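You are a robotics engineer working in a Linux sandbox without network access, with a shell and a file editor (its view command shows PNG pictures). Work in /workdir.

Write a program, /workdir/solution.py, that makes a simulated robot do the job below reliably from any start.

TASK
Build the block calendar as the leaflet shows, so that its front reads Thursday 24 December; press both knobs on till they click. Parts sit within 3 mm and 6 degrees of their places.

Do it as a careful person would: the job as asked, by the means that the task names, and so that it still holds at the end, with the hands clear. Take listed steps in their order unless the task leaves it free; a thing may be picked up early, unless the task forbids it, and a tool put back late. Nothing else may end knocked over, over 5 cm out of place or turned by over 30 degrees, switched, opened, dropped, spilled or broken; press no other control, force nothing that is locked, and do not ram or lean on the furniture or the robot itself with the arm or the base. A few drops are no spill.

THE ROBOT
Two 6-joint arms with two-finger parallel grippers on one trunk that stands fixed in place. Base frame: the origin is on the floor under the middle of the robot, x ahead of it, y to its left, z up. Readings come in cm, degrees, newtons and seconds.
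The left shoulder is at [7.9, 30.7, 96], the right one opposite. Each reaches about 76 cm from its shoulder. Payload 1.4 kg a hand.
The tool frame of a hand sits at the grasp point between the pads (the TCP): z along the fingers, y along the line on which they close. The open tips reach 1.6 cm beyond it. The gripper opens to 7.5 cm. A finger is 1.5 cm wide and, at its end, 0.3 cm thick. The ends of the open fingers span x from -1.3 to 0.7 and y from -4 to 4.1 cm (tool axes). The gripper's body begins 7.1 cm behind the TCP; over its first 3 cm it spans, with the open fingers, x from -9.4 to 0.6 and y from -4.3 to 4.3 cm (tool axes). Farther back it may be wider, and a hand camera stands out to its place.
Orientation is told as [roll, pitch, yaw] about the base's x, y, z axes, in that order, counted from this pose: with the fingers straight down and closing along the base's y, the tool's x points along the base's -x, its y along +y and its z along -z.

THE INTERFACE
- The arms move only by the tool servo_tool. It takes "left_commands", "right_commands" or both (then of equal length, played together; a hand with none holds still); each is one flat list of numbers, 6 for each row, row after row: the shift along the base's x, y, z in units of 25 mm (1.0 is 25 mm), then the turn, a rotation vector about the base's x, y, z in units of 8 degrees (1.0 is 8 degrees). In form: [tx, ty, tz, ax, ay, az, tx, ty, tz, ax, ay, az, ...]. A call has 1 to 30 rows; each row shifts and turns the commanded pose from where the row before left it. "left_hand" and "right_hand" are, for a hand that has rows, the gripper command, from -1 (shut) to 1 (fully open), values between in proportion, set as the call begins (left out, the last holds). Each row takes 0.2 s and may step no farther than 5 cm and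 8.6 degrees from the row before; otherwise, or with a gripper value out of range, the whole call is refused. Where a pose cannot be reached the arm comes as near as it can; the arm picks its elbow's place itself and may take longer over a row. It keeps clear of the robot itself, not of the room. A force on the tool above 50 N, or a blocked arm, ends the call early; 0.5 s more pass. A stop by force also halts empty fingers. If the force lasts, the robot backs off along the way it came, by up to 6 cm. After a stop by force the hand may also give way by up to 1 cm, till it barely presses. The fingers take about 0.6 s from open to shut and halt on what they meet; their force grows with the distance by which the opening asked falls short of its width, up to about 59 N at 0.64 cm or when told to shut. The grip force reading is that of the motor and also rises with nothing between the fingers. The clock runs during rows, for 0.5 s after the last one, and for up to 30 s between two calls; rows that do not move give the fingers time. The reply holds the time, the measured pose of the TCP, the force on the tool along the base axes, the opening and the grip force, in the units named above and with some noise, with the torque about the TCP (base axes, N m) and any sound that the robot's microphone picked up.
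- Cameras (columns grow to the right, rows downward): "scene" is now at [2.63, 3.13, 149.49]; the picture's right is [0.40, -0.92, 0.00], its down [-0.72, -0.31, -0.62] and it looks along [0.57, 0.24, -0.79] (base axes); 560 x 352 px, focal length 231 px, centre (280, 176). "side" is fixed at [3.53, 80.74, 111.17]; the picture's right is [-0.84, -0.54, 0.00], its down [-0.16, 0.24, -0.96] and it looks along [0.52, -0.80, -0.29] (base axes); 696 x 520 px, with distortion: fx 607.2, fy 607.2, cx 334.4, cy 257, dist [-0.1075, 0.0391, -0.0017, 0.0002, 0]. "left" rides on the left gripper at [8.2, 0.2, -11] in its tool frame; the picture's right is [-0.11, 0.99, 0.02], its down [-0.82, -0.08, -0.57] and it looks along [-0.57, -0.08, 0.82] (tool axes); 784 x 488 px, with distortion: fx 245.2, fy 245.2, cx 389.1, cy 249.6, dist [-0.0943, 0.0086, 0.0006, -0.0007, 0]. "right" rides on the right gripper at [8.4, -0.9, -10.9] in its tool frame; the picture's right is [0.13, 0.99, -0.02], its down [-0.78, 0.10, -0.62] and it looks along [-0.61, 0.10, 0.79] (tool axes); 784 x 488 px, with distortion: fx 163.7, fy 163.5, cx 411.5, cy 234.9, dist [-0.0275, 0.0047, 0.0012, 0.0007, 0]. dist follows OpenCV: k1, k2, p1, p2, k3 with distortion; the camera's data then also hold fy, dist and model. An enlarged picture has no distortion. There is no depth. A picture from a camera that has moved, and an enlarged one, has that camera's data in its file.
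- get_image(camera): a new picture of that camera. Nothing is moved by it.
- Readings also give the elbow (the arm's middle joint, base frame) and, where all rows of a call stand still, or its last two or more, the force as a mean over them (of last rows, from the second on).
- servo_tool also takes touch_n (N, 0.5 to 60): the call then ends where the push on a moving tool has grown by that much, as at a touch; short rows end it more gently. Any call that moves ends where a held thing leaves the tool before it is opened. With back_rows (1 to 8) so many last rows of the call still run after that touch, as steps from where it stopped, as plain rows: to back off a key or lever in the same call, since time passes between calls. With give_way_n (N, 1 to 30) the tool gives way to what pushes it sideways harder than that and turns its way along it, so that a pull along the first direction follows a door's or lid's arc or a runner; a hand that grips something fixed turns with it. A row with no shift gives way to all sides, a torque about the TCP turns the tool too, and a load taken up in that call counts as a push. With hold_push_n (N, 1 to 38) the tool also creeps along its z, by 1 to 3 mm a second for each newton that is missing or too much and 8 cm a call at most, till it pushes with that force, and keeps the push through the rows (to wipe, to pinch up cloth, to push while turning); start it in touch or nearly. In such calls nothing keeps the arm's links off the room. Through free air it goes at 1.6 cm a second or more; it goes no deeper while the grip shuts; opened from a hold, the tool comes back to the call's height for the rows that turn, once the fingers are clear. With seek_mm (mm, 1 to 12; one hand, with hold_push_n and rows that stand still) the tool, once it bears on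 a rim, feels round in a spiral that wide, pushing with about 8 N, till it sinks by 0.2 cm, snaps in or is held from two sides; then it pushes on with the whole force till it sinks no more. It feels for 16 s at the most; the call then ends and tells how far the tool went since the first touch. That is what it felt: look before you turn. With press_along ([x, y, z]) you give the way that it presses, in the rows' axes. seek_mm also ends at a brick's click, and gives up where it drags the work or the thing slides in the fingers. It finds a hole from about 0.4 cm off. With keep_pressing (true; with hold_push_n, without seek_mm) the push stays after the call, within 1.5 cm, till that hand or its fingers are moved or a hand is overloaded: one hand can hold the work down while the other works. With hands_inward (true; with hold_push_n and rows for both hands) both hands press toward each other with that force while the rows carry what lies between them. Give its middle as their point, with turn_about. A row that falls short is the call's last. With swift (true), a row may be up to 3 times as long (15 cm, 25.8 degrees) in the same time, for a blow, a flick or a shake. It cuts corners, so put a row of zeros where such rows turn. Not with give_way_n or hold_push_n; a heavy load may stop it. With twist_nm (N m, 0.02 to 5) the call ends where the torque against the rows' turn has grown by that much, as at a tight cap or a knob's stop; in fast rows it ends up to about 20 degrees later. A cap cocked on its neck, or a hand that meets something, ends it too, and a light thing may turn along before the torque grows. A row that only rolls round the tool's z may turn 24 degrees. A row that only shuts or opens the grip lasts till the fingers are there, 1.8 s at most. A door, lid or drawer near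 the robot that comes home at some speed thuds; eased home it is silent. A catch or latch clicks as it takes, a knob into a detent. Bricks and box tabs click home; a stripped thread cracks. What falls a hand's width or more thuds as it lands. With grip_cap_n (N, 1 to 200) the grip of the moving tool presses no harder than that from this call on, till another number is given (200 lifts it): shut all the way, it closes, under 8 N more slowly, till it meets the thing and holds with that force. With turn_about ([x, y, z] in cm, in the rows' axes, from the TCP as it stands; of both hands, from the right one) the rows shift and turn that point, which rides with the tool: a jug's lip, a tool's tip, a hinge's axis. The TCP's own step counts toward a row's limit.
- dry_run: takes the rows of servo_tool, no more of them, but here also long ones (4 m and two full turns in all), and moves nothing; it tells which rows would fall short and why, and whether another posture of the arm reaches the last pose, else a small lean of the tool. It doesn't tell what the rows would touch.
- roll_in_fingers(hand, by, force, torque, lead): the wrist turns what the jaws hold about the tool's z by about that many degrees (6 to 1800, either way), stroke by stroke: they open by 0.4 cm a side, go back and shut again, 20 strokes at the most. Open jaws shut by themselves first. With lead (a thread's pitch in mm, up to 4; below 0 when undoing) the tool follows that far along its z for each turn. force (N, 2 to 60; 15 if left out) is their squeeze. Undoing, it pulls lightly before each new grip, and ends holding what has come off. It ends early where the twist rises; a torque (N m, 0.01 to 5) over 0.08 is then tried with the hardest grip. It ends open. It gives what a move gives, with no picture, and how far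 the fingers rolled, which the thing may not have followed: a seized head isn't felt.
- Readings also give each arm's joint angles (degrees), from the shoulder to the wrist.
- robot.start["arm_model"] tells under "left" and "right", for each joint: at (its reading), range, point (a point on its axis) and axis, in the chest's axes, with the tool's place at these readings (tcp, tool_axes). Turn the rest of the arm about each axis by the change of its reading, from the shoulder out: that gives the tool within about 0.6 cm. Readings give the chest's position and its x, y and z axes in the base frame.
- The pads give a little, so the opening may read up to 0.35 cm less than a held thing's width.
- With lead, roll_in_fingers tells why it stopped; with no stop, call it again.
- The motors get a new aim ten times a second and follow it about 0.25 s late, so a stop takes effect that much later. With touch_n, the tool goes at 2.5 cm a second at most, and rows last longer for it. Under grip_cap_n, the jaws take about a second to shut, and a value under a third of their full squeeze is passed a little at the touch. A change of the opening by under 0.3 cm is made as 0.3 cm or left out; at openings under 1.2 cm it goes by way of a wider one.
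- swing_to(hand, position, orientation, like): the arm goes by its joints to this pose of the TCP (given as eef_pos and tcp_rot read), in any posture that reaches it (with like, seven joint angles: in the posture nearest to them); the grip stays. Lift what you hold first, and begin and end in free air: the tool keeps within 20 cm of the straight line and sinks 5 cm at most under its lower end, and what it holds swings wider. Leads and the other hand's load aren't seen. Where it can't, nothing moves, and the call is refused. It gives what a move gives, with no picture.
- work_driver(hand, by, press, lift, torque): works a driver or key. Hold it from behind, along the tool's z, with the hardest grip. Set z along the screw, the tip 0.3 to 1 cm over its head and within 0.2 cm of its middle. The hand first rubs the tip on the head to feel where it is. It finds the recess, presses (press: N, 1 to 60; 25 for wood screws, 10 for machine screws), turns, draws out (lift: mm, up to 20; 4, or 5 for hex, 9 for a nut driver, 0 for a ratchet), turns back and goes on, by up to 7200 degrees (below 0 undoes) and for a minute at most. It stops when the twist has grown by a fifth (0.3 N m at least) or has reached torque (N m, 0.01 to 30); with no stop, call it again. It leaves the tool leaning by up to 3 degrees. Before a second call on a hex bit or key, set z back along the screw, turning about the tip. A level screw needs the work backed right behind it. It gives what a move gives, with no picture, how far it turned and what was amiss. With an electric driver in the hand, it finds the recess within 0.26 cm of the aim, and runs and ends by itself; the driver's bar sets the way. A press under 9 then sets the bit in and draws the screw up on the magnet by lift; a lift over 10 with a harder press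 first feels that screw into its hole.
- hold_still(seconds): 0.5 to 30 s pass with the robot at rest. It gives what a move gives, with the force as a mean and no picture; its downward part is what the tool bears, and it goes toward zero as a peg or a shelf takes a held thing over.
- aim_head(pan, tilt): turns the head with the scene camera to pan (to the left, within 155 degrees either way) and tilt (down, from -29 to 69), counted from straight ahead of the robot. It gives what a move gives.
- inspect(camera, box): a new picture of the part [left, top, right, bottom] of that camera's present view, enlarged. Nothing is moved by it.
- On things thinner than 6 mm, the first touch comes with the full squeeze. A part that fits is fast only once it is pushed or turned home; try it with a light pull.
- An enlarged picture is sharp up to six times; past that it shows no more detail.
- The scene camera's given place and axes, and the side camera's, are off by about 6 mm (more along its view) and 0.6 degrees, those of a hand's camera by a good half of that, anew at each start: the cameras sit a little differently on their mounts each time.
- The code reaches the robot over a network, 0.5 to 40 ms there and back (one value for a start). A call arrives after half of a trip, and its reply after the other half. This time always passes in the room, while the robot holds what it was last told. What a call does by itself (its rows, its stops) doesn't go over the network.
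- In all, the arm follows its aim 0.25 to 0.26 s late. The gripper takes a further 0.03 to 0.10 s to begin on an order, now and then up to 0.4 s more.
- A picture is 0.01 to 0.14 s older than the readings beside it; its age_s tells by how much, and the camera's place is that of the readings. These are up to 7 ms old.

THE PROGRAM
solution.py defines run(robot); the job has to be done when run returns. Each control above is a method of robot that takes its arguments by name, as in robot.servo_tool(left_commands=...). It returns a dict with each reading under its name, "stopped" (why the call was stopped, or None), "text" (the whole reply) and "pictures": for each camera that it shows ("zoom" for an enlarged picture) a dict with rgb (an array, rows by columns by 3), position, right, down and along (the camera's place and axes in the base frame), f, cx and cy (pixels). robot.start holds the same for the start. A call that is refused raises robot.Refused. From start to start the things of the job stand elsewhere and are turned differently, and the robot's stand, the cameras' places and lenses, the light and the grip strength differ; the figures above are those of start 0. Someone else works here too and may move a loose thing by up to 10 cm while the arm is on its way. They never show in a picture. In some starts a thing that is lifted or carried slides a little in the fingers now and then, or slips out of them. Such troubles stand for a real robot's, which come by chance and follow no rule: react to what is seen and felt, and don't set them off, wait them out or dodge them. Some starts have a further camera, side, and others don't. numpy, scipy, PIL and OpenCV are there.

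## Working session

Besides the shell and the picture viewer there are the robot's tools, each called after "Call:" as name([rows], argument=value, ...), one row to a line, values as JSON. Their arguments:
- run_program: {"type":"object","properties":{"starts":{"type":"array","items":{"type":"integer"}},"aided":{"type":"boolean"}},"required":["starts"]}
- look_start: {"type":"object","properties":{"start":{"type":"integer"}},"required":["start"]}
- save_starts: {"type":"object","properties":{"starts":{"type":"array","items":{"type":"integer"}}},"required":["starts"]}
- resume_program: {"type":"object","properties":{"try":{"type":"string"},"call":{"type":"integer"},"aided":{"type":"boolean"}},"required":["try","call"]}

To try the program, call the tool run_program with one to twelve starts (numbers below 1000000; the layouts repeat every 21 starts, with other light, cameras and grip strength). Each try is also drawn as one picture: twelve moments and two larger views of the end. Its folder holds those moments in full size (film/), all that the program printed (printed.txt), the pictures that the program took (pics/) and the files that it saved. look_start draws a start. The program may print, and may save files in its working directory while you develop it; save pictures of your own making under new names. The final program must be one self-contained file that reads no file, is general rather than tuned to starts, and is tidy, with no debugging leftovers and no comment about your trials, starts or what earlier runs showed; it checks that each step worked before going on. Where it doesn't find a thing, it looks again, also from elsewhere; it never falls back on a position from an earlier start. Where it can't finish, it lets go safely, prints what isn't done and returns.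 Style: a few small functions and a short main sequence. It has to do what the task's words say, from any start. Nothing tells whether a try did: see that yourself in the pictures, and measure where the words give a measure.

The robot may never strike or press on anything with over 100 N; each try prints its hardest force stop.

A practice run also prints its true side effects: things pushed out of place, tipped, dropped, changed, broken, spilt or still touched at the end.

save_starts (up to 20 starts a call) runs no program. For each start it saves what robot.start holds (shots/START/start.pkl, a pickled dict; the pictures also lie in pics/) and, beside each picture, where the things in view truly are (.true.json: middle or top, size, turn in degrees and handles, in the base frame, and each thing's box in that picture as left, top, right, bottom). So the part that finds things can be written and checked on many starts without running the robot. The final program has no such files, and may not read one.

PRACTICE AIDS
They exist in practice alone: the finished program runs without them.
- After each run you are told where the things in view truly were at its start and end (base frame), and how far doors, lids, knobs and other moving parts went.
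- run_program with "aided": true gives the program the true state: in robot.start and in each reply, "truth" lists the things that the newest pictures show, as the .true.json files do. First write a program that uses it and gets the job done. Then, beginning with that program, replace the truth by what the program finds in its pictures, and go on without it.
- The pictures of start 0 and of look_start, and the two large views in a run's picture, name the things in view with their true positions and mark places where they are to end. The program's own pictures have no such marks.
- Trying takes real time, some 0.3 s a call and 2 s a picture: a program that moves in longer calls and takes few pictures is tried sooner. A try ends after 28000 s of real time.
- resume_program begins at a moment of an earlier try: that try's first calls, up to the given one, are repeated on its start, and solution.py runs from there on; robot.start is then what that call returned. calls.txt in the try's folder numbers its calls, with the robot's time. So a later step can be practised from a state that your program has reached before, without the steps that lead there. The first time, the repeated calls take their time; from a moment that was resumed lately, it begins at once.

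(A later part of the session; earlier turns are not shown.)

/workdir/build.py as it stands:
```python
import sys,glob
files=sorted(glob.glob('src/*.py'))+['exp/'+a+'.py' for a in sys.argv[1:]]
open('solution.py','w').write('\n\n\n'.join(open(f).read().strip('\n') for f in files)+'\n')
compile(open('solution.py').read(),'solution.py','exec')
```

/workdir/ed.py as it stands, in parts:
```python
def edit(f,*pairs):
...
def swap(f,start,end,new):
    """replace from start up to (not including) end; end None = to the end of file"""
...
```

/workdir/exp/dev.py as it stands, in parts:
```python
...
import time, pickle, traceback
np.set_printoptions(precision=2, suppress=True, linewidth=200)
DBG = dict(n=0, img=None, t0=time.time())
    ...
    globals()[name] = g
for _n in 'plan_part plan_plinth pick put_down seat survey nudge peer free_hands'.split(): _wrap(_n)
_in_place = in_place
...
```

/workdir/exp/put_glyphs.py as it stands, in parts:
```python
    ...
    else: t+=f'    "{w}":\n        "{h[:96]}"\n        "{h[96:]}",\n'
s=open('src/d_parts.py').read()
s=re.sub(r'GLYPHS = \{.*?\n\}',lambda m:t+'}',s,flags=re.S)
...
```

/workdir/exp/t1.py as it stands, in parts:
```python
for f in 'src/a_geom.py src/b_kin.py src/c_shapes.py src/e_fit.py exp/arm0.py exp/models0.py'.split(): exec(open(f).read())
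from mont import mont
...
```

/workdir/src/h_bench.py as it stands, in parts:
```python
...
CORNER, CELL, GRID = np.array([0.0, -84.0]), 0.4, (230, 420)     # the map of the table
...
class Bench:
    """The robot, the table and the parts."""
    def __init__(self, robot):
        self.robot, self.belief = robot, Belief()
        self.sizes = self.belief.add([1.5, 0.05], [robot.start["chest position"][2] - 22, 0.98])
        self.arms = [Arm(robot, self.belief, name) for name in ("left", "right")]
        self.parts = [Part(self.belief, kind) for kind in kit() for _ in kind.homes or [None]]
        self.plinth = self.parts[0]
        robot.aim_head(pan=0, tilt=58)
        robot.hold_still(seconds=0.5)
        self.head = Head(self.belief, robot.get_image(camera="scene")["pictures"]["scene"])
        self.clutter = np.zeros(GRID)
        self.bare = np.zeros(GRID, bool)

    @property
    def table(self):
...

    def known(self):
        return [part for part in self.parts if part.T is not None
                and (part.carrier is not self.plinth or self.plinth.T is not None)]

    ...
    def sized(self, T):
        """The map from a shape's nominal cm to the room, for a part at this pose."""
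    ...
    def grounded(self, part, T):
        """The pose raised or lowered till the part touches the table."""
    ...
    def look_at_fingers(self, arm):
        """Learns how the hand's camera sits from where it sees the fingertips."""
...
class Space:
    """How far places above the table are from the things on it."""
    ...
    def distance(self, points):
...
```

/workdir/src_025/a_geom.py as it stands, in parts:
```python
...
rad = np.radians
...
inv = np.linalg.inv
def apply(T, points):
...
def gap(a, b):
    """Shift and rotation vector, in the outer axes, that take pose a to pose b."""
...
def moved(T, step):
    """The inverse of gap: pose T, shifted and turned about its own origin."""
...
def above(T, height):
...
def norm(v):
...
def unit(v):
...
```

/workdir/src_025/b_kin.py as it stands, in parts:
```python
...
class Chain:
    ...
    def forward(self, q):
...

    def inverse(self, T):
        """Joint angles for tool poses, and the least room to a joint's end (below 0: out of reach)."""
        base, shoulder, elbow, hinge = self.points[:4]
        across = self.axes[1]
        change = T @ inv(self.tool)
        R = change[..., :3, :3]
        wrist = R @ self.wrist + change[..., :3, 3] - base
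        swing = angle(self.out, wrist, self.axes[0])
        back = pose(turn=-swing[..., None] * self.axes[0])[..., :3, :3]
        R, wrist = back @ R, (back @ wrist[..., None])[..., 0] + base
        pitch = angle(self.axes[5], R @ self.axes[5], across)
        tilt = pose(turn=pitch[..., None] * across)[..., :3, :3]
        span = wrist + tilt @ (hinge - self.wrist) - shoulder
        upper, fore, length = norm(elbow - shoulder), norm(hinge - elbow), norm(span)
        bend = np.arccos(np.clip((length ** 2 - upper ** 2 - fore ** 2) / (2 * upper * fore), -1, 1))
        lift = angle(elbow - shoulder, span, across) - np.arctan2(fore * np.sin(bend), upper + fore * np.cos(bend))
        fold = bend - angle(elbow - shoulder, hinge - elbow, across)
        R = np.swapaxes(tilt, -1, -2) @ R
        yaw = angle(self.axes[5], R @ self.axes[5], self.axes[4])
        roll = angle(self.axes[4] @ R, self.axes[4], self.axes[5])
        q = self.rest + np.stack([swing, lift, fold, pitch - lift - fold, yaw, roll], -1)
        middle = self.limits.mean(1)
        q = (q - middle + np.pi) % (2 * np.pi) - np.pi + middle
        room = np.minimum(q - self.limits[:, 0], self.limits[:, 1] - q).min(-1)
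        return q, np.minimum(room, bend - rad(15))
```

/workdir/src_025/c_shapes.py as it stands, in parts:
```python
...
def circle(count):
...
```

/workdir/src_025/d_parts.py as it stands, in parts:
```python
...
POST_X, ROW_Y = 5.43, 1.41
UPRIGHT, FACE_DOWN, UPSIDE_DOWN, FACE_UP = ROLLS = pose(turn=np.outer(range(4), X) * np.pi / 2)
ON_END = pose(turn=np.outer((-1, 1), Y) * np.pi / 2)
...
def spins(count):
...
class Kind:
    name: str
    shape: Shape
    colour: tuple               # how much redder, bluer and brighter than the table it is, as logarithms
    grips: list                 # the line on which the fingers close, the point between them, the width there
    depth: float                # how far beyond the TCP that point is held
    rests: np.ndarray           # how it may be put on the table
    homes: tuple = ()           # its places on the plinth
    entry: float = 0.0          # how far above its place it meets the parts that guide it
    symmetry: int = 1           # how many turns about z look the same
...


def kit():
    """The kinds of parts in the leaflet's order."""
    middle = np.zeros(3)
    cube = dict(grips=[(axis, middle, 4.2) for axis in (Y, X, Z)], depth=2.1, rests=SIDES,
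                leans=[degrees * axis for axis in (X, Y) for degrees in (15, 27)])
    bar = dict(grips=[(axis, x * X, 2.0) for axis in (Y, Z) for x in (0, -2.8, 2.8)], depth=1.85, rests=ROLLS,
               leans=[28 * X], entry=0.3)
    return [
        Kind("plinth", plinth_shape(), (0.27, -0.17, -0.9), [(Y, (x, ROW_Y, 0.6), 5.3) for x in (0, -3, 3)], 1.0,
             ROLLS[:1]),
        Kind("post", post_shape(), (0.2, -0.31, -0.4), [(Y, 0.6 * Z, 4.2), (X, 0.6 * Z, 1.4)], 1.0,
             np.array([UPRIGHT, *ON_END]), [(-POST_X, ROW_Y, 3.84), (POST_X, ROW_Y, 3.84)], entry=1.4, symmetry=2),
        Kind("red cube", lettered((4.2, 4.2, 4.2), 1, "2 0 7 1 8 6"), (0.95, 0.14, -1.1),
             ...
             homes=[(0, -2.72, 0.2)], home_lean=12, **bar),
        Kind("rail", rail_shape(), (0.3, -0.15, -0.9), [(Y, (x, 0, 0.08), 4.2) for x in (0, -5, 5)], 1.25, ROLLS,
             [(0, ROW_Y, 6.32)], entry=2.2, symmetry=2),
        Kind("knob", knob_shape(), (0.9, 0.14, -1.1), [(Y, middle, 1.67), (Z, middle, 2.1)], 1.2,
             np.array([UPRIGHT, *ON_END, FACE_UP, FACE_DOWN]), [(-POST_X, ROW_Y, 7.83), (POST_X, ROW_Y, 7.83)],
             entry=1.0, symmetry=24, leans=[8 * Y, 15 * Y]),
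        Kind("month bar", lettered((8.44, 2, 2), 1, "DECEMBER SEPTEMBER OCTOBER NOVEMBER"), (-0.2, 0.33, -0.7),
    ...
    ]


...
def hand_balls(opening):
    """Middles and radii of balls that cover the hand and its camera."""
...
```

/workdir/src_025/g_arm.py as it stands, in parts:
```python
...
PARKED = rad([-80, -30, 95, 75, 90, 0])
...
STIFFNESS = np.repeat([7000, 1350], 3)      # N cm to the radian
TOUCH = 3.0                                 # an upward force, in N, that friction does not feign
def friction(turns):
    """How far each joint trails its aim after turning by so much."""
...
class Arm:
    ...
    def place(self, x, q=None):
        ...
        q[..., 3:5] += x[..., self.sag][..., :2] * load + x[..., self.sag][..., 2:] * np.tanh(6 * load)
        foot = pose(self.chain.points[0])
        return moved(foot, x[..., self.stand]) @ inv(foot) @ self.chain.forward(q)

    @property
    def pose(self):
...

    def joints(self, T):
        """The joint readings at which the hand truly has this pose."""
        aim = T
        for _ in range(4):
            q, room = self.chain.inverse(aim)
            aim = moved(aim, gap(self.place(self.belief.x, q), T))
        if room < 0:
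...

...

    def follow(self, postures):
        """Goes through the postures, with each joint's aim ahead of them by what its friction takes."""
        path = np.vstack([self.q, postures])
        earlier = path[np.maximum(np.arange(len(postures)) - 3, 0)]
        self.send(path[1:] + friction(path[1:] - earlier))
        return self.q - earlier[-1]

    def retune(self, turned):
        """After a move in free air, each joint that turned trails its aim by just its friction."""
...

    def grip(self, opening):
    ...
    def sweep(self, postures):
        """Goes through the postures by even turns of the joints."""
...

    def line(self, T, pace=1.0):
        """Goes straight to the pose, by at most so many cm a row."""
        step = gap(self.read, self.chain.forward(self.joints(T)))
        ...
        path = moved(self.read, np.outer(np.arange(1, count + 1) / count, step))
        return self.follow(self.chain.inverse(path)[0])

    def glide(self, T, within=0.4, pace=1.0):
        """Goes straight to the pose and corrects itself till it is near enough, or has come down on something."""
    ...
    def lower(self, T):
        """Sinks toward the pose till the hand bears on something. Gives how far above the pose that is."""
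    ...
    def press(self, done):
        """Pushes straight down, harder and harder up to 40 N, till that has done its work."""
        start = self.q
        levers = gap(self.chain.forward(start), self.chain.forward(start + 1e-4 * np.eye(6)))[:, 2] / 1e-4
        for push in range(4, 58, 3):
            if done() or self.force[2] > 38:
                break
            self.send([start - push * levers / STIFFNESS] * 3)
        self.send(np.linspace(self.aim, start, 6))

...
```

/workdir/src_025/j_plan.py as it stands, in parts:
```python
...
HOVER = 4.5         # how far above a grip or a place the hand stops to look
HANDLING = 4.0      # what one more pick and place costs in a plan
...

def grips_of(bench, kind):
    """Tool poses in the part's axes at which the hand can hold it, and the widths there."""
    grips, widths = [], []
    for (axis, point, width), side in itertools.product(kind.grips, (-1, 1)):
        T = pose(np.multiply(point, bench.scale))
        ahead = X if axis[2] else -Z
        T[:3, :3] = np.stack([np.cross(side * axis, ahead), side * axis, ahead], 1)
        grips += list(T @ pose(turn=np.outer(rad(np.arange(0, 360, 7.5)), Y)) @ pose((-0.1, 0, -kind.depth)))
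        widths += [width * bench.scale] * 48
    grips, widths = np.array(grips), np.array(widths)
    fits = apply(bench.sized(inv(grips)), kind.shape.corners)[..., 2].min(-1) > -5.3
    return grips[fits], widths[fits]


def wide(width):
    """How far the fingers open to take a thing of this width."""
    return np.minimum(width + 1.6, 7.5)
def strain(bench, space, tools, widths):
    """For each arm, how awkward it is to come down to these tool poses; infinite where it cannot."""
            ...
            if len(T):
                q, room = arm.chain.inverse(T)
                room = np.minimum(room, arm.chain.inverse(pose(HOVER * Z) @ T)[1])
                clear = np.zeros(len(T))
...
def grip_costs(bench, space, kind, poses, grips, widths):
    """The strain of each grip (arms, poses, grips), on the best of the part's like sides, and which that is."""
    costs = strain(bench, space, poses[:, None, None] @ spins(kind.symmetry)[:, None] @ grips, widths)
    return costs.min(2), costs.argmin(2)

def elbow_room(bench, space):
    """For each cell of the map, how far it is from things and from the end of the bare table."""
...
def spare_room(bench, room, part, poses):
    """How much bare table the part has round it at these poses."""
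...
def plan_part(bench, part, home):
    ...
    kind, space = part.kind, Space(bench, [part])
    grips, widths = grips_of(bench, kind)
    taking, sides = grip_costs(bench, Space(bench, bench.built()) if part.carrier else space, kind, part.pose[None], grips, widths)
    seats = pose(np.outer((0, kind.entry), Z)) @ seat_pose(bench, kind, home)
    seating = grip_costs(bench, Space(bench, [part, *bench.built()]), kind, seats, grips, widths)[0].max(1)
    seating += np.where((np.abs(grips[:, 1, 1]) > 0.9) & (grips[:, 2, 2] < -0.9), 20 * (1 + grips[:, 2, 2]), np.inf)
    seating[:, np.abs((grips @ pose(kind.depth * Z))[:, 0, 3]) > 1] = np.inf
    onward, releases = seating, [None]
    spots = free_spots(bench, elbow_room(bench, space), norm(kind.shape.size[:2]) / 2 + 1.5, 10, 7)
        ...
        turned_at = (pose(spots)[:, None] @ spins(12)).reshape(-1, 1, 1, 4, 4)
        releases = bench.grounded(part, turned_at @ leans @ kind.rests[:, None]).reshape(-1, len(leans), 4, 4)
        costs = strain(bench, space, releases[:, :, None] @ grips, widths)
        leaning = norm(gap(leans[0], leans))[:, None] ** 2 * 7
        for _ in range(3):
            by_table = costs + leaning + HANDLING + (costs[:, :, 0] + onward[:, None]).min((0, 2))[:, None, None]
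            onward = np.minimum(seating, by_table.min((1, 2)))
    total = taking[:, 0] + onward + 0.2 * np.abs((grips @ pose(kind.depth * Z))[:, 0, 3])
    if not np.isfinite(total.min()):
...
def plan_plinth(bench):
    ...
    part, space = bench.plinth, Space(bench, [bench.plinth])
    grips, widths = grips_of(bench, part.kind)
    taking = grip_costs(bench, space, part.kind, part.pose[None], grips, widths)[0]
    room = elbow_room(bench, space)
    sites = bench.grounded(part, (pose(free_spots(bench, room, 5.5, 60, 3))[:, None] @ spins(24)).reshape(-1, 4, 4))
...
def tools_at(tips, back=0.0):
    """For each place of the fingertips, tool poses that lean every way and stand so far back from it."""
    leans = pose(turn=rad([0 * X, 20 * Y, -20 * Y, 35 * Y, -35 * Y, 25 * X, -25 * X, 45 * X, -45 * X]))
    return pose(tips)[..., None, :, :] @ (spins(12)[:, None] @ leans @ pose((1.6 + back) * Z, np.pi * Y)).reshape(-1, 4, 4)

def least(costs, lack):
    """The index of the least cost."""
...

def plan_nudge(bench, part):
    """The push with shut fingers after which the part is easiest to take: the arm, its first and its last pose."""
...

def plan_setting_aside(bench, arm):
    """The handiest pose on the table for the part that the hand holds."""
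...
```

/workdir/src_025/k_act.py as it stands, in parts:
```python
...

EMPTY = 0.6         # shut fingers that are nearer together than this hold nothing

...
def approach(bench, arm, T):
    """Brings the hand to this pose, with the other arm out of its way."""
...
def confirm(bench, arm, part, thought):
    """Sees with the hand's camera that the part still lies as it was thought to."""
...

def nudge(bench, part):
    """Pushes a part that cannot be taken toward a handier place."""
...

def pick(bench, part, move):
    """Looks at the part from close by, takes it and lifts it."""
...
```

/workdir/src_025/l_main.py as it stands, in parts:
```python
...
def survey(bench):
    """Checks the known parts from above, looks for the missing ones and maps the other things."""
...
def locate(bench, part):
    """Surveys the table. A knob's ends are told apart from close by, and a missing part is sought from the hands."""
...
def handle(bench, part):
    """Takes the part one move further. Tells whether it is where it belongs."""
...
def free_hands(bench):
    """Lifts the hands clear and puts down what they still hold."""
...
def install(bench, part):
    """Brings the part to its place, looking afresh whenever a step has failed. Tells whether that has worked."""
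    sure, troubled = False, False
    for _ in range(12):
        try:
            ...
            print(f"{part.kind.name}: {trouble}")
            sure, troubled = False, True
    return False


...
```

```bash
cd /workdir && sed -n '/pick ..green/,+9p' runs/026_start1/log.txt | head -14 | cut -c1-200; tail -4 runs/026_start1/calls.txt | cut -c1-250; grep -n 'out of reach' runs/026_start1/calls.txt | head -3 | cut -c1-400; for s in 3 6 16 5 18 19; do echo == $s; grep -v '^      v' runs/026_start$s/log.txt | grep -A3 '> nudge' | grep -v survey | cut -c1-120 | head -14; done; tail -22 runs/026_start19/log.txt | cut -c1-130 | grep -i red
```

```text
> pick ['green cube'] call 375 t=398
green cube: the right arm does not reach
> free_hands [] call 376 t=399
> survey [] call 378 t=400
      v379 s plinth      True m0.96 sh0.74 chi0 [-0.01 -0.01 -0.02] [ 0.   0.  -0.1]
      v379 s post        True m0.95 sh0.87 chi0 [-0.   -0.01 -0.02] [-0.2 -0.2 -0.4]
      v379 s post        True m0.95 sh0.87 chi0 [-0.02  0.   -0.03] [ 0.   0.  -0.1]
      v379 s red cube    True m0.96 sh0.82 chi0 [ 0.    0.   -0.01] [ 0.  -0.8  0.6]
      v380 s green cube  True m0.98 sh1.00 chi0 [-0.01  0.   -0.04] [0.  0.1 0.2]
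      v381 s weekday bar True m0.83 sh1.00 chi0 [ 0.01 -0.    0.04] [ 0. -0. -0.]
> pick ['green cube'] call 393 t=408
green cube: the right arm does not reach
> free_hands [] call 394 t=409
> survey [] call 396 t=411
588 400.4 s inspect
589 400.5 s inspect
590 400.5 s inspect
591 400.6 s inspect
== 3
> nudge ['red cube'] call 229 t=260
    recognise s red cube 1 [68.04 17.32 75.58] up [ 0. -1.  0.]
> plan_part ['red cube'] 5.0s at [68.04 17.32 75.58] up [ 0. -1.  0.] left q [  3.  68.  59.  12.  54. -34.] tilt 53.0 t
--
> nudge ['rail'] call 536 t=593
    recognise s rail 6 [ 72.64 -12.35  74.25] up [-0.  0.  1.]
> plan_part ['rail'] -> None
> nudge ['rail'] call 572 t=620
    recognise s rail 6 [ 74.59 -10.99  74.26] up [-0.  0.  1.]
> plan_part ['rail'] -> None
> nudge ['rail'] call 609 t=646
    recognise s rail 6 [ 77.52 -13.82  74.26] up [ 0. -0.  1.]
> plan_part ['rail'] -> None
> nudge ['rail'] call 646 t=675
== 6
> nudge ['month bar'] call 699 t=733
    recognise s month bar 6 [67.53  9.47 74.46] up [ 0. -1.  0.]
> plan_part ['month bar'] -> None
> nudge ['month bar'] call 734 t=761
    recognise s month bar 6 [68.31  5.46 74.45] up [ 0. -1.  0.]
> plan_part ['month bar'] -> None
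> nudge ['month bar'] call 770 t=791
month bar: neither hand gets at the month bar
> free_hands [] call 770 t=792
--
> nudge ['month bar'] call 782 t=799
month bar: neither hand gets at the month bar
> free_hands [] call 782 t=800
--
== 16
> nudge ['post'] call 172 t=170
    recognise s post 6 [71.54 -6.12 74.82] up [1. 0. 0.]
> plan_part ['post'] -> None
> nudge ['post'] call 214 t=205
    recognise s post 6 [72.72 -5.02 74.79] up [ 1.  0. -0.]
> plan_part ['post'] -> None
> nudge ['post'] call 260 t=240
post: neither hand gets at the post
> free_hands [] call 260 t=241
--
> nudge ['post'] call 279 t=249
post: neither hand gets at the post
> free_hands [] call 279 t=250
--
== 5
> nudge ['month bar'] call 756 t=813
    recognise s month bar 6 [ 53.97 -16.87  75.02] up [-0. -1.  0.]
> plan_part ['month bar'] 1.8s at [ 53.97 -16.87  75.02] up [-0. -1.  0.] right q [13. 63. 56. 60. 97. 83.] tilt 7.0 to 
== 18
> nudge ['rail'] call 385 t=409
    recognise s rail 6 [ 51.01 -20.25  74.34] up [-0. -0.  1.]
> plan_part ['rail'] 0.6s at [ 51.01 -20.25  74.34] up [-0. -0.  1.] right q [ 18.  58.  70.  52.  90. -71.] tilt 0.0 ho
== 19
> nudge ['rail'] call 388 t=426
    recognise s rail 6 [67.32 -7.03 74.09] up [-0. -0.  1.]
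> plan_part ['rail'] -> None
> nudge ['rail'] call 424 t=462
    recognise s rail 6 [64.79  0.08 74.09] up [-0. -0.  1.]
> plan_part ['rail'] -> None
> nudge ['rail'] call 461 t=494
    recognise s rail 6 [61.16  6.71 74.09] up [-0. -0.  1.]
> plan_part ['rail'] 0.9s at [61.16  6.71 74.09] up [-0. -0.  1.] left q [ 18.  69.  54.  28.  66. -35.] tilt 38.0 to [4
      v841 s red cube    True m0.90 sh0.38 chi0 [ 0.05 -0.06  0.03] [ 0.3  0.6 -0.4]
   in place? False red cube [-0.03 -0.27  0.04] [ 3.2  0.  -0.1]
Not done: red cube.
```

View /workdir/runs/026_start3/film.png

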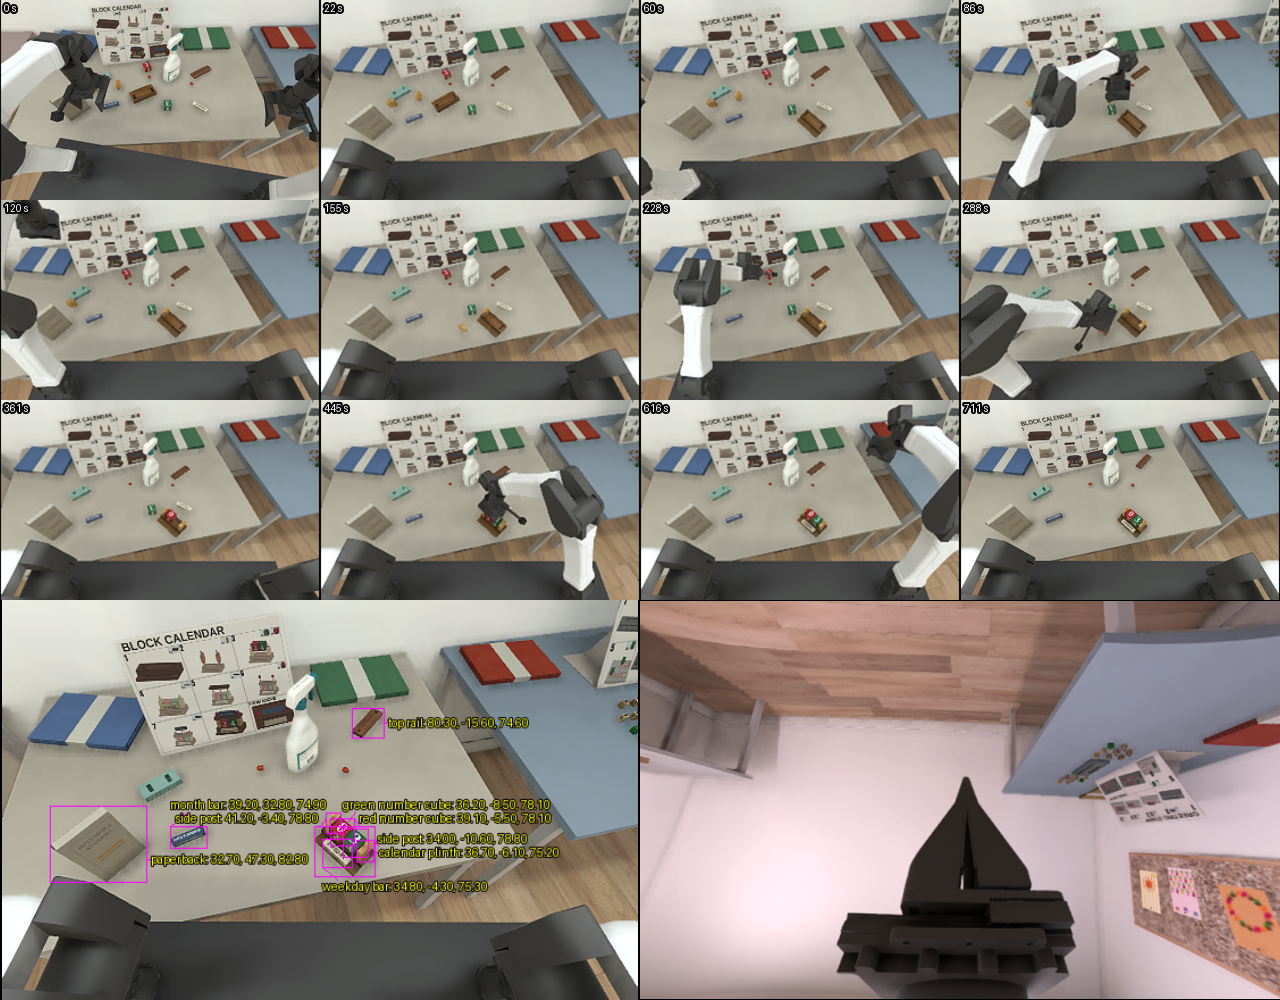

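```bash
cd /workdir && cat ed.py && cat > tmp/mem.py <<'EOF'
import sys,resource; sys.argv=['x','12']
exec(open('/workdir/exp/p2.py').read()); print(resource.getrusage(resource.RUSAGE_SELF).ru_maxrss/1e3,'MB')
EOF
python3 tmp/mem.py && python3 - <<'EOF'
from ed import *
edit('src/d_parts.py',
("    grips: list                 # the line on which the fingers close, the point between them, the width there\n",
 "    grips: list                 # the line on which the fingers close, the point between them, the width, the risk\n"),
("grips=[(axis, middle, 4.2) for axis in (Y, X, Z)]","grips=[(axis, middle, 4.2, 0) for axis in (Y, X, Z)]"),
("""    bar = dict(grips=[(axis, x * X, 2.0) for axis in (Y, Z) for x in (0, -2.8, 2.8)], depth=1.85, rests=ROLLS,
               leans=[28 * X], entry=0.3)
""","""    bar = dict(grips=[(axis, x * X, 2.0, abs(x) / 5) for axis in (Y, Z) for x in (0, -2.8, 2.8)], depth=1.85,
               rests=ROLLS, leans=[28 * X], entry=0.3)
    post = [(Y, 0.6 * Z, 4.2, 0), (X, 0.6 * Z, 1.4, 0)] + [(axis, 3.1 * Z, 0.8, 1.5) for axis in circle(12)[:6]]
    knob = [(Y, middle, 1.67, 0), (Z, middle, 2.1, 0)]
    knob += [(unit(2 * Y + Z), -0.1 * Z, 2.03, 5), (unit(Y + 2 * Z), -0.1 * Z, 2.25, 5)]
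"""),
("""[(Y, (x, ROW_Y, 0.6), 5.3) for x in (0, -3, 3)], 1.0,
             ROLLS[:1]),""","""
             [(Y, (x, ROW_Y, 0.6), 5.3, abs(x) / 5) for x in (0, -3, 3)], 1.0, ROLLS[:1]),"""),
("(0.27, -0.17, -0.9), \n","(0.27, -0.17, -0.9),\n"),
("""[(Y, 0.6 * Z, 4.2), (X, 0.6 * Z, 1.4)], 1.0,
             np.array([UPRIGHT, *ON_END]), [(-POST_X""","""post, 1.0, np.array([UPRIGHT, *ON_END]),
             [(-POST_X"""),
("""[(Y, (x, 0, 0.08), 4.2) for x in (0, -5, 5)], 1.25, ROLLS,
             [(0""","""[(Y, (x, 0, 0.08), 4.2, abs(x) / 5) for x in (0, -5, 5)],
             1.25, ROLLS, [(0"""),
("""[(Y, middle, 1.67), (Z, middle, 2.1)], 1.2,
             np.array([UPRIGHT, *ON_END, FACE_UP, FACE_DOWN]), [(-POST_X, ROW_Y, 7.83), (POST_X, ROW_Y, 7.83)],
             entry=1.0,""","""knob, 1.2, np.array([UPRIGHT, *ON_END, FACE_UP, FACE_DOWN]),
             [(-POST_X, ROW_Y, 7.83), (POST_X, ROW_Y, 7.83)], entry=1.0,"""))
edit('src/b_kin.py',
('''    def inverse(self, T):
        """Joint angles for tool poses, and the least room to a joint's end (below 0: out of reach)."""''',
'''    def inverse(self, T, zeros=np.zeros(6)):
        """Joint readings for tool poses, and the least room to a joint's end (below 0: out of reach)."""'''),
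("q = self.rest + np.stack(","q = self.rest - zeros + np.stack("),
("bend - rad(15))","bend - zeros[2] - rad(14))"))
edit('src/g_arm.py',
("""        foot = pose(self.chain.points[0])
        return moved(foot, x[..., self.stand]) @ inv(foot) @ self.chain.forward(q)
""","""        return self.footing(x) @ self.chain.forward(q)

    def footing(self, x):
        foot = pose(self.chain.points[0])
        return moved(foot, x[..., self.stand]) @ inv(foot)
"""),
('''    def joints(self, T):
        """The joint readings at which the hand truly has this pose."""
        aim = T
        for _ in range(4):
            q, room = self.chain.inverse(aim)
''','''    def solve(self, T):
        """Rough joint readings for many poses of the hand, and the room that the joints have left."""
        return self.chain.inverse(inv(self.footing(self.belief.x)) @ T, self.belief.x[self.zeros])

    def joints(self, T):
        """The joint readings at which the hand truly has this pose."""
        aim = T
        for _ in range(4):
            q, room = self.solve(aim)
'''),
('''    def follow(self, postures):
''','''    def follow(self, postures, push=0.0):
'''),
("friction(path[1:] - earlier))","friction(path[1:] - earlier) + push * self.give())"),
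('''    def line(self, T, pace=1.0):
        """Goes straight to the pose, by at most so many cm a row."""''','''    def line(self, T, pace=1.0, push=0.0):
        """Goes straight to the pose, by at most so many cm a row and bearing down with so many N."""'''),
("self.chain.inverse(path)[0])","self.chain.inverse(path)[0], push)"),
('''    def retune(self''','''    def give(self):
        """How far each joint's aim has to be ahead for the hand to bear down with 1 N."""
        levers = gap(self.chain.forward(self.q + 1e-4 * np.eye(6)), self.chain.forward(self.q))[:, 2] / 1e-4
        return levers / STIFFNESS

    def retune(self'''),
("""        start = self.q
        levers = gap(self.chain.forward(start), self.chain.forward(start + 1e-4 * np.eye(6)))[:, 2] / 1e-4
""","""        start, give = self.q, self.give()
"""),
("start - push * levers / STIFFNESS","start + push * give"))
swap('src/j_plan.py','def grips_of','def wide','''def grips_of(bench, kind):
    """Tool poses in the part's axes at which the hand can hold it, with their widths and risks."""
    found = []
    for (axis, point, width, risk), side in itertools.product(kind.grips, (-1, 1)):
        T = pose(np.multiply(point, bench.scale))
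        ahead = X if axis[2] else -Z
        T[:3, :3] = np.stack([np.cross(side * axis, ahead), side * axis, ahead], 1)
        grips = T @ pose(turn=np.outer(rad(np.arange(0, 360, 7.5)), Y)) @ pose((-0.1, 0, -kind.depth))
        hand = apply(grips, hand_balls(width * bench.scale + 0.6)[0]) / bench.scale
        fits = apply(bench.sized(inv(grips)), kind.shape.corners)[..., 2].min(-1) > -5.3
        fits &= kind.shape.distance(hand).min(-1) > 0.2
        found += [(grip, width * bench.scale, risk) for grip in grips[fits]]
    return [np.array(column) for column in zip(*found)]


''')
edit('src/j_plan.py',
("q, room = arm.chain.inverse(T)\n                room = np.minimum(room, arm.chain.inverse(pose(HOVER * Z) @ T)[1])","q, room = arm.solve(T)\n                room = np.minimum(room, arm.solve(above(T, HOVER))[1])"),
("    grips, widths = grips_of(bench, kind)\n","    grips, widths, risks = grips_of(bench, kind)\n"),
("""    seating += np.where((np.abs(grips[:, 1, 1]) > 0.9) & (grips[:, 2, 2] < -0.9), 20 * (1 + grips[:, 2, 2]), np.inf)
    seating[:, np.abs((grips @ pose(kind.depth * Z))[:, 0, 3]) > 1] = np.inf
""","""    square = (np.abs(grips[:, 1, 1]) > 0.9) & (grips[:, 2, 2] < -0.9) & (risks == 0)
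    seating += np.where(square, 20 * (1 + grips[:, 2, 2]), np.inf)
"""),
("""        releases = bench.grounded(part, turned_at @ leans @ kind.rests[:, None]).reshape(-1, len(leans), 4, 4)
        costs = strain(bench, space, releases[:, :, None] @ grips, widths)
        leaning = norm(gap(leans[0], leans))[:, None] ** 2 * 7
""","""        releases = bench.grounded(part, turned_at @ leans @ kind.rests[:, None]).reshape(-1, len(leans), 4, 4)
        costs = np.concatenate([strain(bench, space, some[:, :, None] @ grips, widths)
                                for some in np.split(releases, len(spots))], 1)
        extra = HANDLING + risks + 7 * norm(gap(leans[0], leans))[:, None] ** 2
"""),
("costs + leaning + HANDLING + (costs","costs + extra + (costs"),
("onward + 0.2 * np.abs((grips @ pose(kind.depth * Z))[:, 0, 3])","onward + bench.whim(onward.shape)"),
("    grips, widths = grips_of(bench, part.kind)\n    taking = grip_costs(bench, space, part.kind, part.pose[None], grips, widths)[0]\n",
 "    grips, widths, risks = grips_of(bench, part.kind)\n    taking = grip_costs(bench, space, part.kind, part.pose[None], grips, widths)[0]\n    taking += risks + bench.whim(taking.shape)\n"),
("""    leans = pose(turn=rad([0 * X, 20 * Y, -20 * Y, 35 * Y, -35 * Y, 25 * X, -25 * X, 45 * X, -45 * X]))
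    return pose(tips)[..., None, :, :] @ (spins(12)""","""    leans = np.array([20 * Y, 35 * Y, 25 * X, 45 * X, 55 * X, 62 * X])
    leans = pose(turn=rad([0 * X, *leans, *-leans]))
    return pose(tips)[..., None, :, :] @ (spins(24)"""))
swap('src/j_plan.py','def plan_nudge','def plan_setting_aside','''def plan_drag(bench, part):
    """The drag with shut fingertips on its top after which the part is easiest to take: arm, tool pose and shift."""
    space = Space(bench, [part])
    corners = apply(bench.sized(part.pose), part.shape.solids[0].corners)
    top = corners[corners[:, 2] > corners[:, 2].max() - 0.1]
    tips = top.mean(0) + np.vstack([0 * Z, 0.45 * (top[:4] - top.mean(0))])
    tools = tools_at(tips + 0.25 * Z).reshape(-1, 4, 4)
    touching = strain(bench, space, tools, 0.0)
    tools = tools[np.argsort(touching + bench.whim(touching.shape))[:, :25].ravel()]
    shifts = pose(circle(24)[:, None] * np.arange(0, 13, 2)[:, None])
    dragging = np.maximum.accumulate(strain(bench, space, shifts[:, :, None] @ tools, 0.0), 2)
    ends = shifts @ part.pose
    spare = spare_room(bench, elbow_room(bench, space), part, ends)
    taking = grip_costs(bench, space, part.kind, ends.reshape(-1, 4, 4), *grips_of(bench, part.kind)[:2])[0].min((0, 2))
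    reach = np.min([norm(ends[..., :2, 3] - arm.chain.points[0, :2]) for arm in bench.arms], 0)
    outcome = np.minimum(taking, 6).reshape(reach.shape) + 0.4 * np.abs(reach - 40) + 6 * np.exp(-spare / 1.5)
    useless = (outcome >= outcome[0, 0]) | (np.minimum.accumulate(spare, 1) < min(spare[0, 0], 0.5))
    a, way, length, tool = least(0.5 * dragging + np.where(useless, np.inf, outcome)[..., None],
                                 f"neither hand gets at the {part.kind.name}")
    return bench.arms[a], tools[tool], shifts[way, length]


''')
edit('src/j_plan.py',("""    costs = strain(bench, space, poses[:, None, None] @ spins(kind.symmetry)[:, None] @ grips, widths)
""","""    grips = spins(kind.symmetry)[:, None] @ grips
    costs = np.concatenate([strain(bench, space, some[:, None, None] @ grips, widths)
                            for some in np.array_split(poses, 1 + len(poses) * grips.size // 2000000)], 1)
"""))
edit('src/h_bench.py',("""        self.bare = np.zeros(GRID, bool)
""","""        self.bare = np.zeros(GRID, bool)
        self.setbacks = 0
"""),("""    def known(self):""",'''    def whim(self, shape):
        """Costs by chance, so that a plan that keeps failing is not chosen for ever."""
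        return max(self.setbacks - 1, 0) * np.random.default_rng(self.setbacks).exponential(2, shape)

    def known(self):'''))
swap('src/k_act.py','def nudge','def pick','''def drag(bench, part):
    """Slides a part that cannot be taken to a handier place, with the fingertips on its top."""
    arm, touch, shift = plan_drag(bench, part)
    planned, touch = part.pose, inv(part.pose) @ touch
    arm.grip(0)
    approach(bench, arm, above(planned @ touch, HOVER))
    for height in (2.5, 0.7):
        confirm(bench, arm, part, planned)
        arm.glide(above(part.pose @ touch, height), 0.3)
    arm.lower(part.pose @ touch)
    part.T = None
    arm.line(shift @ arm.pose, 0.4, TOUCH)
    arm.glide(above(arm.pose, HOVER), 1)


''')
edit('src/k_act.py',("EMPTY = 0.6 ","EMPTY = 0.3 "))
edit('src/l_main.py',("nudge(bench, part)","drag(bench, part)"),
("    sure, troubled = False, False\n","    sure, troubled, bench.setbacks = False, False, 0\n"),
("            sure, troubled = False, True\n","            sure, troubled = False, True\n            bench.setbacks += 1\n"))
edit('exp/dev.py',("survey nudge peer","survey drag peer"),("np.set_printoptions(","np.seterr(invalid='ignore'); np.set_printoptions("))
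open('exp/dev.py','a').write('''_plan_drag = plan_drag
def plan_drag(bench, part):
    r = _plan_drag(bench, part); print('   drag', part.pose[:2, 3], r[0].name, 'by', r[2][:2, 3], 'tool z', r[1][:3, 2], 'y', r[1][:3, 1]); return r
''')
edit('exp/p2.py',("""a,s,e=plan_nudge(b,p); return f"NUDGE{a.name[0]}{(e-s)[:2,3].round()}\"""","""a,s,e=plan_drag(b,p); return f"DRAG{a.name[0]}{np.degrees(np.arccos(-s[2,2])):.0f}{e[:2,3].round()}\""""))
EOF
python3 tmp/mem.py; (python3 exp/p2.py 1 3 5 6 7 > tmp/a.txt 2>&1) & python3 exp/p2.py 8 16 18 19 > tmp/b.txt 2>&1; wait; cat tmp/a.txt tmp/b.txt | cut -c1-230
```

```text
def edit(f,*pairs):
    s=open(f).read()
    for a,b in pairs:
        assert a in s,(f,a); s=s.replace(a,b)
    open(f,'w').write(s)
def swap(f,start,end,new):
    """replace from start up to (not including) end; end None = to the end of file"""
    s=open(f).read(); a=s.index(start); b=len(s) if end is None else s.index(end,a+1)
    open(f,'w').write(s[:a]+new+s[b:])
12 15s r7>34,-5/7 po:l37>31,-21/37 po:l0>H re:l22>44,26/65 gr:r0>37,-21/0 we:r0>H ra:r22>H kn:r7>32,8/7 kn:NUDGEr[-1.  6.] mo:l0>33,10/62
1510.892 MB
12 15s r15>34,-5/15 po:l37>31,-21/37 po:l0>H re:l22>44,26/65 gr:r0>37,-21/0 we:r0>H ra:r22>H kn:r7>32,8/7 kn:r44>43,-22/45 mo:l0>33,10/62
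360.648 MB
1 23s l7>31,19/7 po:l0>H po:l0>H re:l30>47,11/44 gr:r22>36,3/22 we:DRAGr35[-12.   3.] ra:l45>44,4/45 kn:r37>33,-15/7 kn:r45>27,-7/30 mo:l29>27,-6/30
3 24s l7>37,-7/7 po:l0>H po:l30>33,6/29 re:DRAGl35[-10.   6.] gr:l22>32,5/22 we:r15>33,7/15 ra:DRAGr45[-10.  -6.] kn:r45>44,-25/30 kn:l45>32,5/30 mo:l7>44,-29/62
5 16s r7>31,1/7 po:l37>39,12/37 po:l7>H re:l14>44,-20/63 gr:l22>H we:l0>H ra:r44>41,15/45 kn:r37>39,-12/7 kn:l7>39,11/7 mo:DRAGr35[-12.  -3.]
6 16s l7>32,7/7 po:r37>35,21/37 po:l29>44,30/30 re:r7>37,29/55 gr:l7>H we:r7>H ra:r0>H kn:r45>29,-7/30 kn:r15>32,-13/0 mo:DRAGl35[-6. 10.]
7 13s DRAGl20[-7. -4.] po:l0>H po:l7>H re:l22>37,23/65 gr:l7>H we:l0>44,32/0 ra:r15>H kn:r22>34,15/22 kn:l22>33,-15/22 mo:l0>47,-11/62
8 17s r7>34,4/7 po:l30>43,22/30 po:l44>31,-5/45 re:r44>43,30/71 gr:l7>H we:r0>H ra:r0>H kn:l0>43,21/0 kn:r30>45,-7/44 mo:l37>33,-14/37
16 26s r7>33,-3/7 po:l30>35,-19/30 po:r52>41,-15/52 re:l15>44,35/63 gr:r7>35,-19/7 we:r7>30,7/7 ra:r22>37,-28/22 kn:r22>30,7/14 kn:DRAGr55[-8. -8.] mo:l7>44,28/62
18 16s r30>33,-8/30 po:l0>H po:l0>H re:l22>28,15/65 gr:r7>H we:r0>H ra:DRAGr20[-12.  -3.] kn:r14>43,-23/0 kn:l7>37,7/7 mo:l7>31,10/62
19 16s r37>32,3/37 po:l0>H po:l15>H re:r7>37,26/63 gr:l7>H we:l7>H ra:DRAGr45[-12.   0.] kn:r44>43,8/30 kn:r45>31,-9/30 mo:r30>40,-13/30
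```

```bash
cd /workdir && cat > exp/far.py <<'EOF'
def run(robot):
    bench = Bench(robot)
    for arm in bench.arms:
        bench.look_at_fingers(arm)
        arm.sweep([np.append(arm.q[0], PARKED[1:]), PARKED])
    survey(bench)
    for part in [p for p in bench.known() if min(norm(p.pose[:2, 3]-a.chain.points[0, :2]) for a in bench.arms) > 59]:
        for k in range(4):
            try:
                locate(bench, part); print(part.kind.name, part.pose[:2, 3], part.pose[2, :3].round())
                if min(norm(part.pose[:2, 3]-a.chain.points[0, :2]) for a in bench.arms) < 57: break
                handle(bench, part)
            except Trouble as t:
                print(t); free_hands(bench)
EOF
python3 build.py far dev
```

```text
(no output)
```

Call:
run_program(starts=[3,16,6])

```text
start 3: the program ran to its end; ended at 223 s after 306 calls; force stops 0; side effects: none; picture: runs/027_start3/film.png
truly, at the start (base frame, cm): calendar plinth middle [49.6, 18.3, 75.2], turned 126.0 degrees; red number cube middle [67.5, 19.6, 75.9], turned -53.0 degrees; green number cube middle [43.6, 3.9, 75.9], turned 103.0 degrees; weekday bar middle [46.0, -12.8, 74.9], turned 63.0 degrees; month bar middle [39.2, 32.8, 74.9], turned -63.0 degrees; side post middle [51.0, 32.2, 77.7], turned 74.0 degrees; side post middle [46.5, 45.2, 77.7], turned 16.0 degrees; top rail middle [70.7, -12.7, 74.6], turned 131.0 degrees; red knob middle [61.3, 17.1, 74.7], turned 98.0 degrees; paperback middle [32.7, 47.3, 82.8], turned -127.0 degrees; post holder middle [55.1, 44.0, 74.9], turned -51.0 degrees
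truly, at the end (base frame, cm): calendar plinth middle [49.6, 18.3, 75.2], turned 126.0 degrees; red number cube middle [67.5, 19.6, 75.9], turned -53.0 degrees; green number cube middle [43.6, 3.9, 75.9], turned 103.0 degrees; weekday bar middle [46.0, -12.8, 74.9], turned 63.0 degrees; month bar middle [39.2, 32.8, 74.9], turned -63.0 degrees; side post middle [51.0, 32.2, 77.7], turned 74.0 degrees; side post middle [46.5, 45.2, 77.7], turned 16.0 degrees; top rail middle [32.1, 20.8, 74.6], turned -120.0 degrees; red knob middle [61.3, 17.1, 74.7], turned 98.0 degrees; paperback middle [32.7, 47.3, 82.8], turned -127.0 degrees
red cube [67.15 19.41] [ 0. -1.  0.]
the red cube does not lie as it did
red cube [68.46 19.89] [-0. -1.  0.]
the red cube does not lie as it did
red cube [68.29 19.97] [-0. -1.  0.]
the red cube does not lie as it did
red cube [68.73 20.06] [-0. -1.  0.]
the red cube does not lie as it did
rail [ 71.87 -12.78] [-0.  0.  1.]
rail [ 66.77 -16.98] [0. 0. 1.]
rail [32.63 20.83] [-0. -0.  1.]
real time 231

start 16: the program ran to its end; ended at 269 s after 311 calls; force stops 0; side effects: none; picture: runs/027_start16/film.png
truly, at the start (base frame, cm): calendar plinth middle [45.1, -8.0, 75.2], turned -109.0 degrees; red number cube middle [50.0, 4.8, 76.0], turned -107.0 degrees; green number cube middle [49.0, -23.6, 76.0], turned -11.0 degrees; weekday bar middle [48.9, -41.2, 74.9], turned -64.0 degrees; month bar middle [48.6, 15.7, 74.9], turned 47.0 degrees; side post middle [61.7, 21.3, 77.9], turned 62.0 degrees; side post middle [69.1, -13.3, 77.9], turned -128.0 degrees; top rail middle [60.5, -23.4, 74.6], turned -99.0 degrees; red knob middle [67.0, 0.6, 74.7], turned -131.0 degrees; red knob middle [58.7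, -34.7, 74.7], turned 25.0 degrees; post holder middle [59.7, 6.0, 74.9], turned -65.0 degrees
truly, at the end (base frame, cm): calendar plinth middle [45.1, -8.0, 75.2], turned -109.0 degrees; red number cube middle [50.0, 4.8, 76.0], turned -107.0 degrees; green number cube middle [49.0, -23.6, 76.0], turned -11.0 degrees; weekday bar middle [48.9, -41.2, 74.9], turned -64.0 degrees; month bar middle [48.6, 15.7, 74.9], turned 47.0 degrees; side post middle [61.7, 21.3, 77.9], turned 62.0 degrees; side post middle [35.6, 5.2, 77.9], turned -89.0 degrees; top rail middle [60.5, -23.4, 74.6], turned -99.0 degrees; red knob middle [64.6, 0.0, 74.7], turned -116.0 degrees; red knob middle [58.7, -34.7, 74.7], turned 25.0 degrees; post holder middle [59.7, 6.0, 74.9], turned -65.0 degrees; leaflet middle [84.3, -13.7, 87.7], turned -97.0 degrees
post [ 68.47 -12.64] [-0. -0.  1.]
post [34.82  5.36] [-0. -0.  1.]
knob [66.32  1.48] [ 1.  0. -0.]
knob [65.8   1.64] [ 1. -0. -0.]
knob [65.99  2.08] [ 1. -0. -0.]
knob [64.06  0.76] [ 1.  0. -0.]
real time 247

start 6: the program ran to its end; ended at 88 s after 130 calls; force stops 0; side effects: none; picture: runs/027_start6/film.png
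truly, at the start (base frame, cm): calendar plinth middle [40.8, 22.6, 74.7], turned -70.0 degrees; red number cube middle [48.4, -22.5, 75.4], turned -114.0 degrees; green number cube middle [45.4, 6.6, 75.4], turned 39.0 degrees; weekday bar middle [49.0, -32.1, 74.4], turned -109.0 degrees; month bar middle [67.1, 13.0, 74.4], turned -85.0 degrees; side post middle [63.7, 23.2, 77.2], turned 161.0 degrees; side post middle [61.3, -12.1, 77.2], turned -41.0 degrees; top rail middle [37.0, -16.3, 74.2], turned 45.0 degrees; red knob middle [51.9, -12.2, 74.3], turned -116.0 degrees; red knob middle [38.3, -2.4, 74.3], turned 87.0 degrees; post holder middle [59.9, 6.6, 74.4], turned -84.0 degrees
truly, at the end (base frame, cm): calendar plinth middle [40.8, 22.6, 74.7], turned -70.0 degrees; red number cube middle [48.4, -22.5, 75.4], turned -114.0 degrees; green number cube middle [45.4, 6.6, 75.4], turned 39.0 degrees; weekday bar middle [49.0, -32.1, 74.4], turned -109.0 degrees; month bar middle [67.2, 6.7, 74.4], turned -84.0 degrees; side post middle [63.7, 23.2, 77.2], turned 161.0 degrees; side post middle [61.3, -12.1, 77.2], turned -41.0 degrees; top rail middle [37.0, -16.3, 74.2], turned 45.0 degrees; red knob middle [51.9, -12.2, 74.3], turned -116.0 degrees; red knob middle [38.3, -2.4, 74.3], turned 87.0 degrees
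month bar [67.13 12.91] [-0. -1.  0.]
the month bar does not lie as it did
month bar [66.74  6.9 ] [ 0.  0. -1.]
the month bar does not lie as it did
month bar [66.55  5.82] [-0. -1.  0.]
neither hand gets at the month bar
month bar [66.52  5.81] [-0. -1.  0.]
neither hand gets at the month bar
real time 95
```

```bash
cd /workdir && f(){ grep -v ' s [a-z]' $1 | grep -v 'survey\|free_h' | cut -c1-170; }; f runs/027_start3/log.txt | head -16;  f runs/027_start3/log.txt | grep -A3 "^   drag .7" ; echo; f runs/027_start6/log.txt | head -24; echo; f runs/027_start16/log.txt | grep '^   drag\|lower'
```

```text
red cube [67.15 19.41] [ 0. -1.  0.]
> plan_part ['red cube'] 3.7s at [67.15 19.41 75.69] up [ 0. -1.  0.] left q [  1.  66.  62.  13.  52. -37.] tilt 53.0 to [36.6 -6.6] up [-0.26 -0.97 -0.  ] yaw 0.0 tilt 
> pick ['red cube'] call 61 t=39
      v65 l rail        True m0.58 sh1.00 chi13 [ 1.05 -7.96 -1.9 ] [ 6.3  2.  -4.4]
      v65 l red cube    False m0.50 sh0.43 chi10 [ 0.62  0.62 -0.33] [-1.3 -9.   0.3]
      v66 l red cube    False m0.31 sh0.83 chi9 [0.89 0.28 0.09] [-1.3 -8.2  0.1]
    recognise l red cube 1 NOT FOUND
the red cube does not lie as it did
red cube [68.46 19.89] [-0. -1.  0.]
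> plan_part ['red cube'] 3.8s at [68.46 19.89 74.33] up [-0. -1.  0.] left q [  0.  72.  52.  17.  51. -39.] tilt 52.0 to [ 37.  -13.4] up [-0.26 -0.97 -0.  ] yaw 0.0 til
> pick ['red cube'] call 98 t=70
      v102 l rail        True m0.62 sh0.96 chi17 [-0.95  2.25  0.27] [-1.3 -0.2  0.4]
      v102 l red cube    False m0.42 sh1.00 chi4 [0.42 0.38 0.08] [0.7 2.4 0.6]
      v103 l red cube    False m0.44 sh1.00 chi3 [0.36 0.23 0.25] [0.4 2.  0.4]
    recognise l red cube 1 NOT FOUND
the red cube does not lie as it did

month bar [67.13 12.91] [-0. -1.  0.]
> plan_part ['month bar'] -> None
> drag ['month bar'] call 52 t=32
   drag [67.13 12.91] left by [0. 2.] tool z [ 0.57  0.   -0.82] y [0. 1. 0.]
      v56 l month bar   True m0.92 sh1.00 chi2 [-2.29  0.54  0.12] [-1.4 -0.7 -0.1]
      v56 l post        False m0.38 sh1.00 chi109 [ 1.25  0.03 -0.56] [0.3 0.  0.3]
      v57 l month bar   False m0.45 sh1.00 chi56 [-0.75 -0.15 -0.19] [-0.4  0.3  0. ]
      v58 l month bar   True m0.95 sh1.00 chi11 [-2.24  0.23  0.89] [-0.2 -8.9  4.3]
    recognise l month bar 1 [66.85  7.8  74.22] up [-0. -1.  0.]
the month bar does not lie as it did
month bar [66.74  6.9 ] [ 0.  0. -1.]
> plan_part ['month bar'] -> None
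> drag ['month bar'] call 81 t=58
   drag [66.74  6.9 ] left by [0. 4.] tool z [ 0.42  0.   -0.91] y [-0.91  0.   -0.42]
      v85 l month bar   True m0.96 sh1.00 chi2 [-0.25  0.53  0.31] [-0.3 -0.1 -0.2]
      v86 l month bar   True m0.97 sh1.00 chi0 [-0.    0.   -0.01] [ 0.1 -0.   0. ]
the month bar does not lie as it did
month bar [66.55  5.82] [-0. -1.  0.]
> plan_part ['month bar'] -> None
> drag ['month bar'] call 108 t=82
neither hand gets at the month bar
month bar [66.52  5.81] [-0. -1.  0.]
> plan_part ['month bar'] -> None
> drag ['month bar'] call 128 t=93

   lower 0.06 in 5 calls [0.34 0.29]
   drag [66.32  1.48] right by [-8.49 -8.49] tool z [ 0.58  0.58 -0.57] y [0.41 0.41 0.82]
   lower -0.35 in 11 calls [ 0.57 -0.09]
   drag [65.8   1.64] right by [ -6.   -10.39] tool z [ 0.5   0.5  -0.71] y [0.5  0.5  0.71]
   lower -0.21 in 7 calls [ 0.51 -0.02]
   drag [65.99  2.08] right by [-2.59 -9.66] tool z [ 0.5   0.5  -0.71] y [0.5  0.5  0.71]
   lower -0.20 in 8 calls [0.65 0.1 ]
   drag [64.06  0.76] right by [ -6.   -10.39] tool z [ 0.5   0.5  -0.71] y [0.5  0.5  0.71]
   lower -0.30 in 6 calls [0.32 0.21]
```

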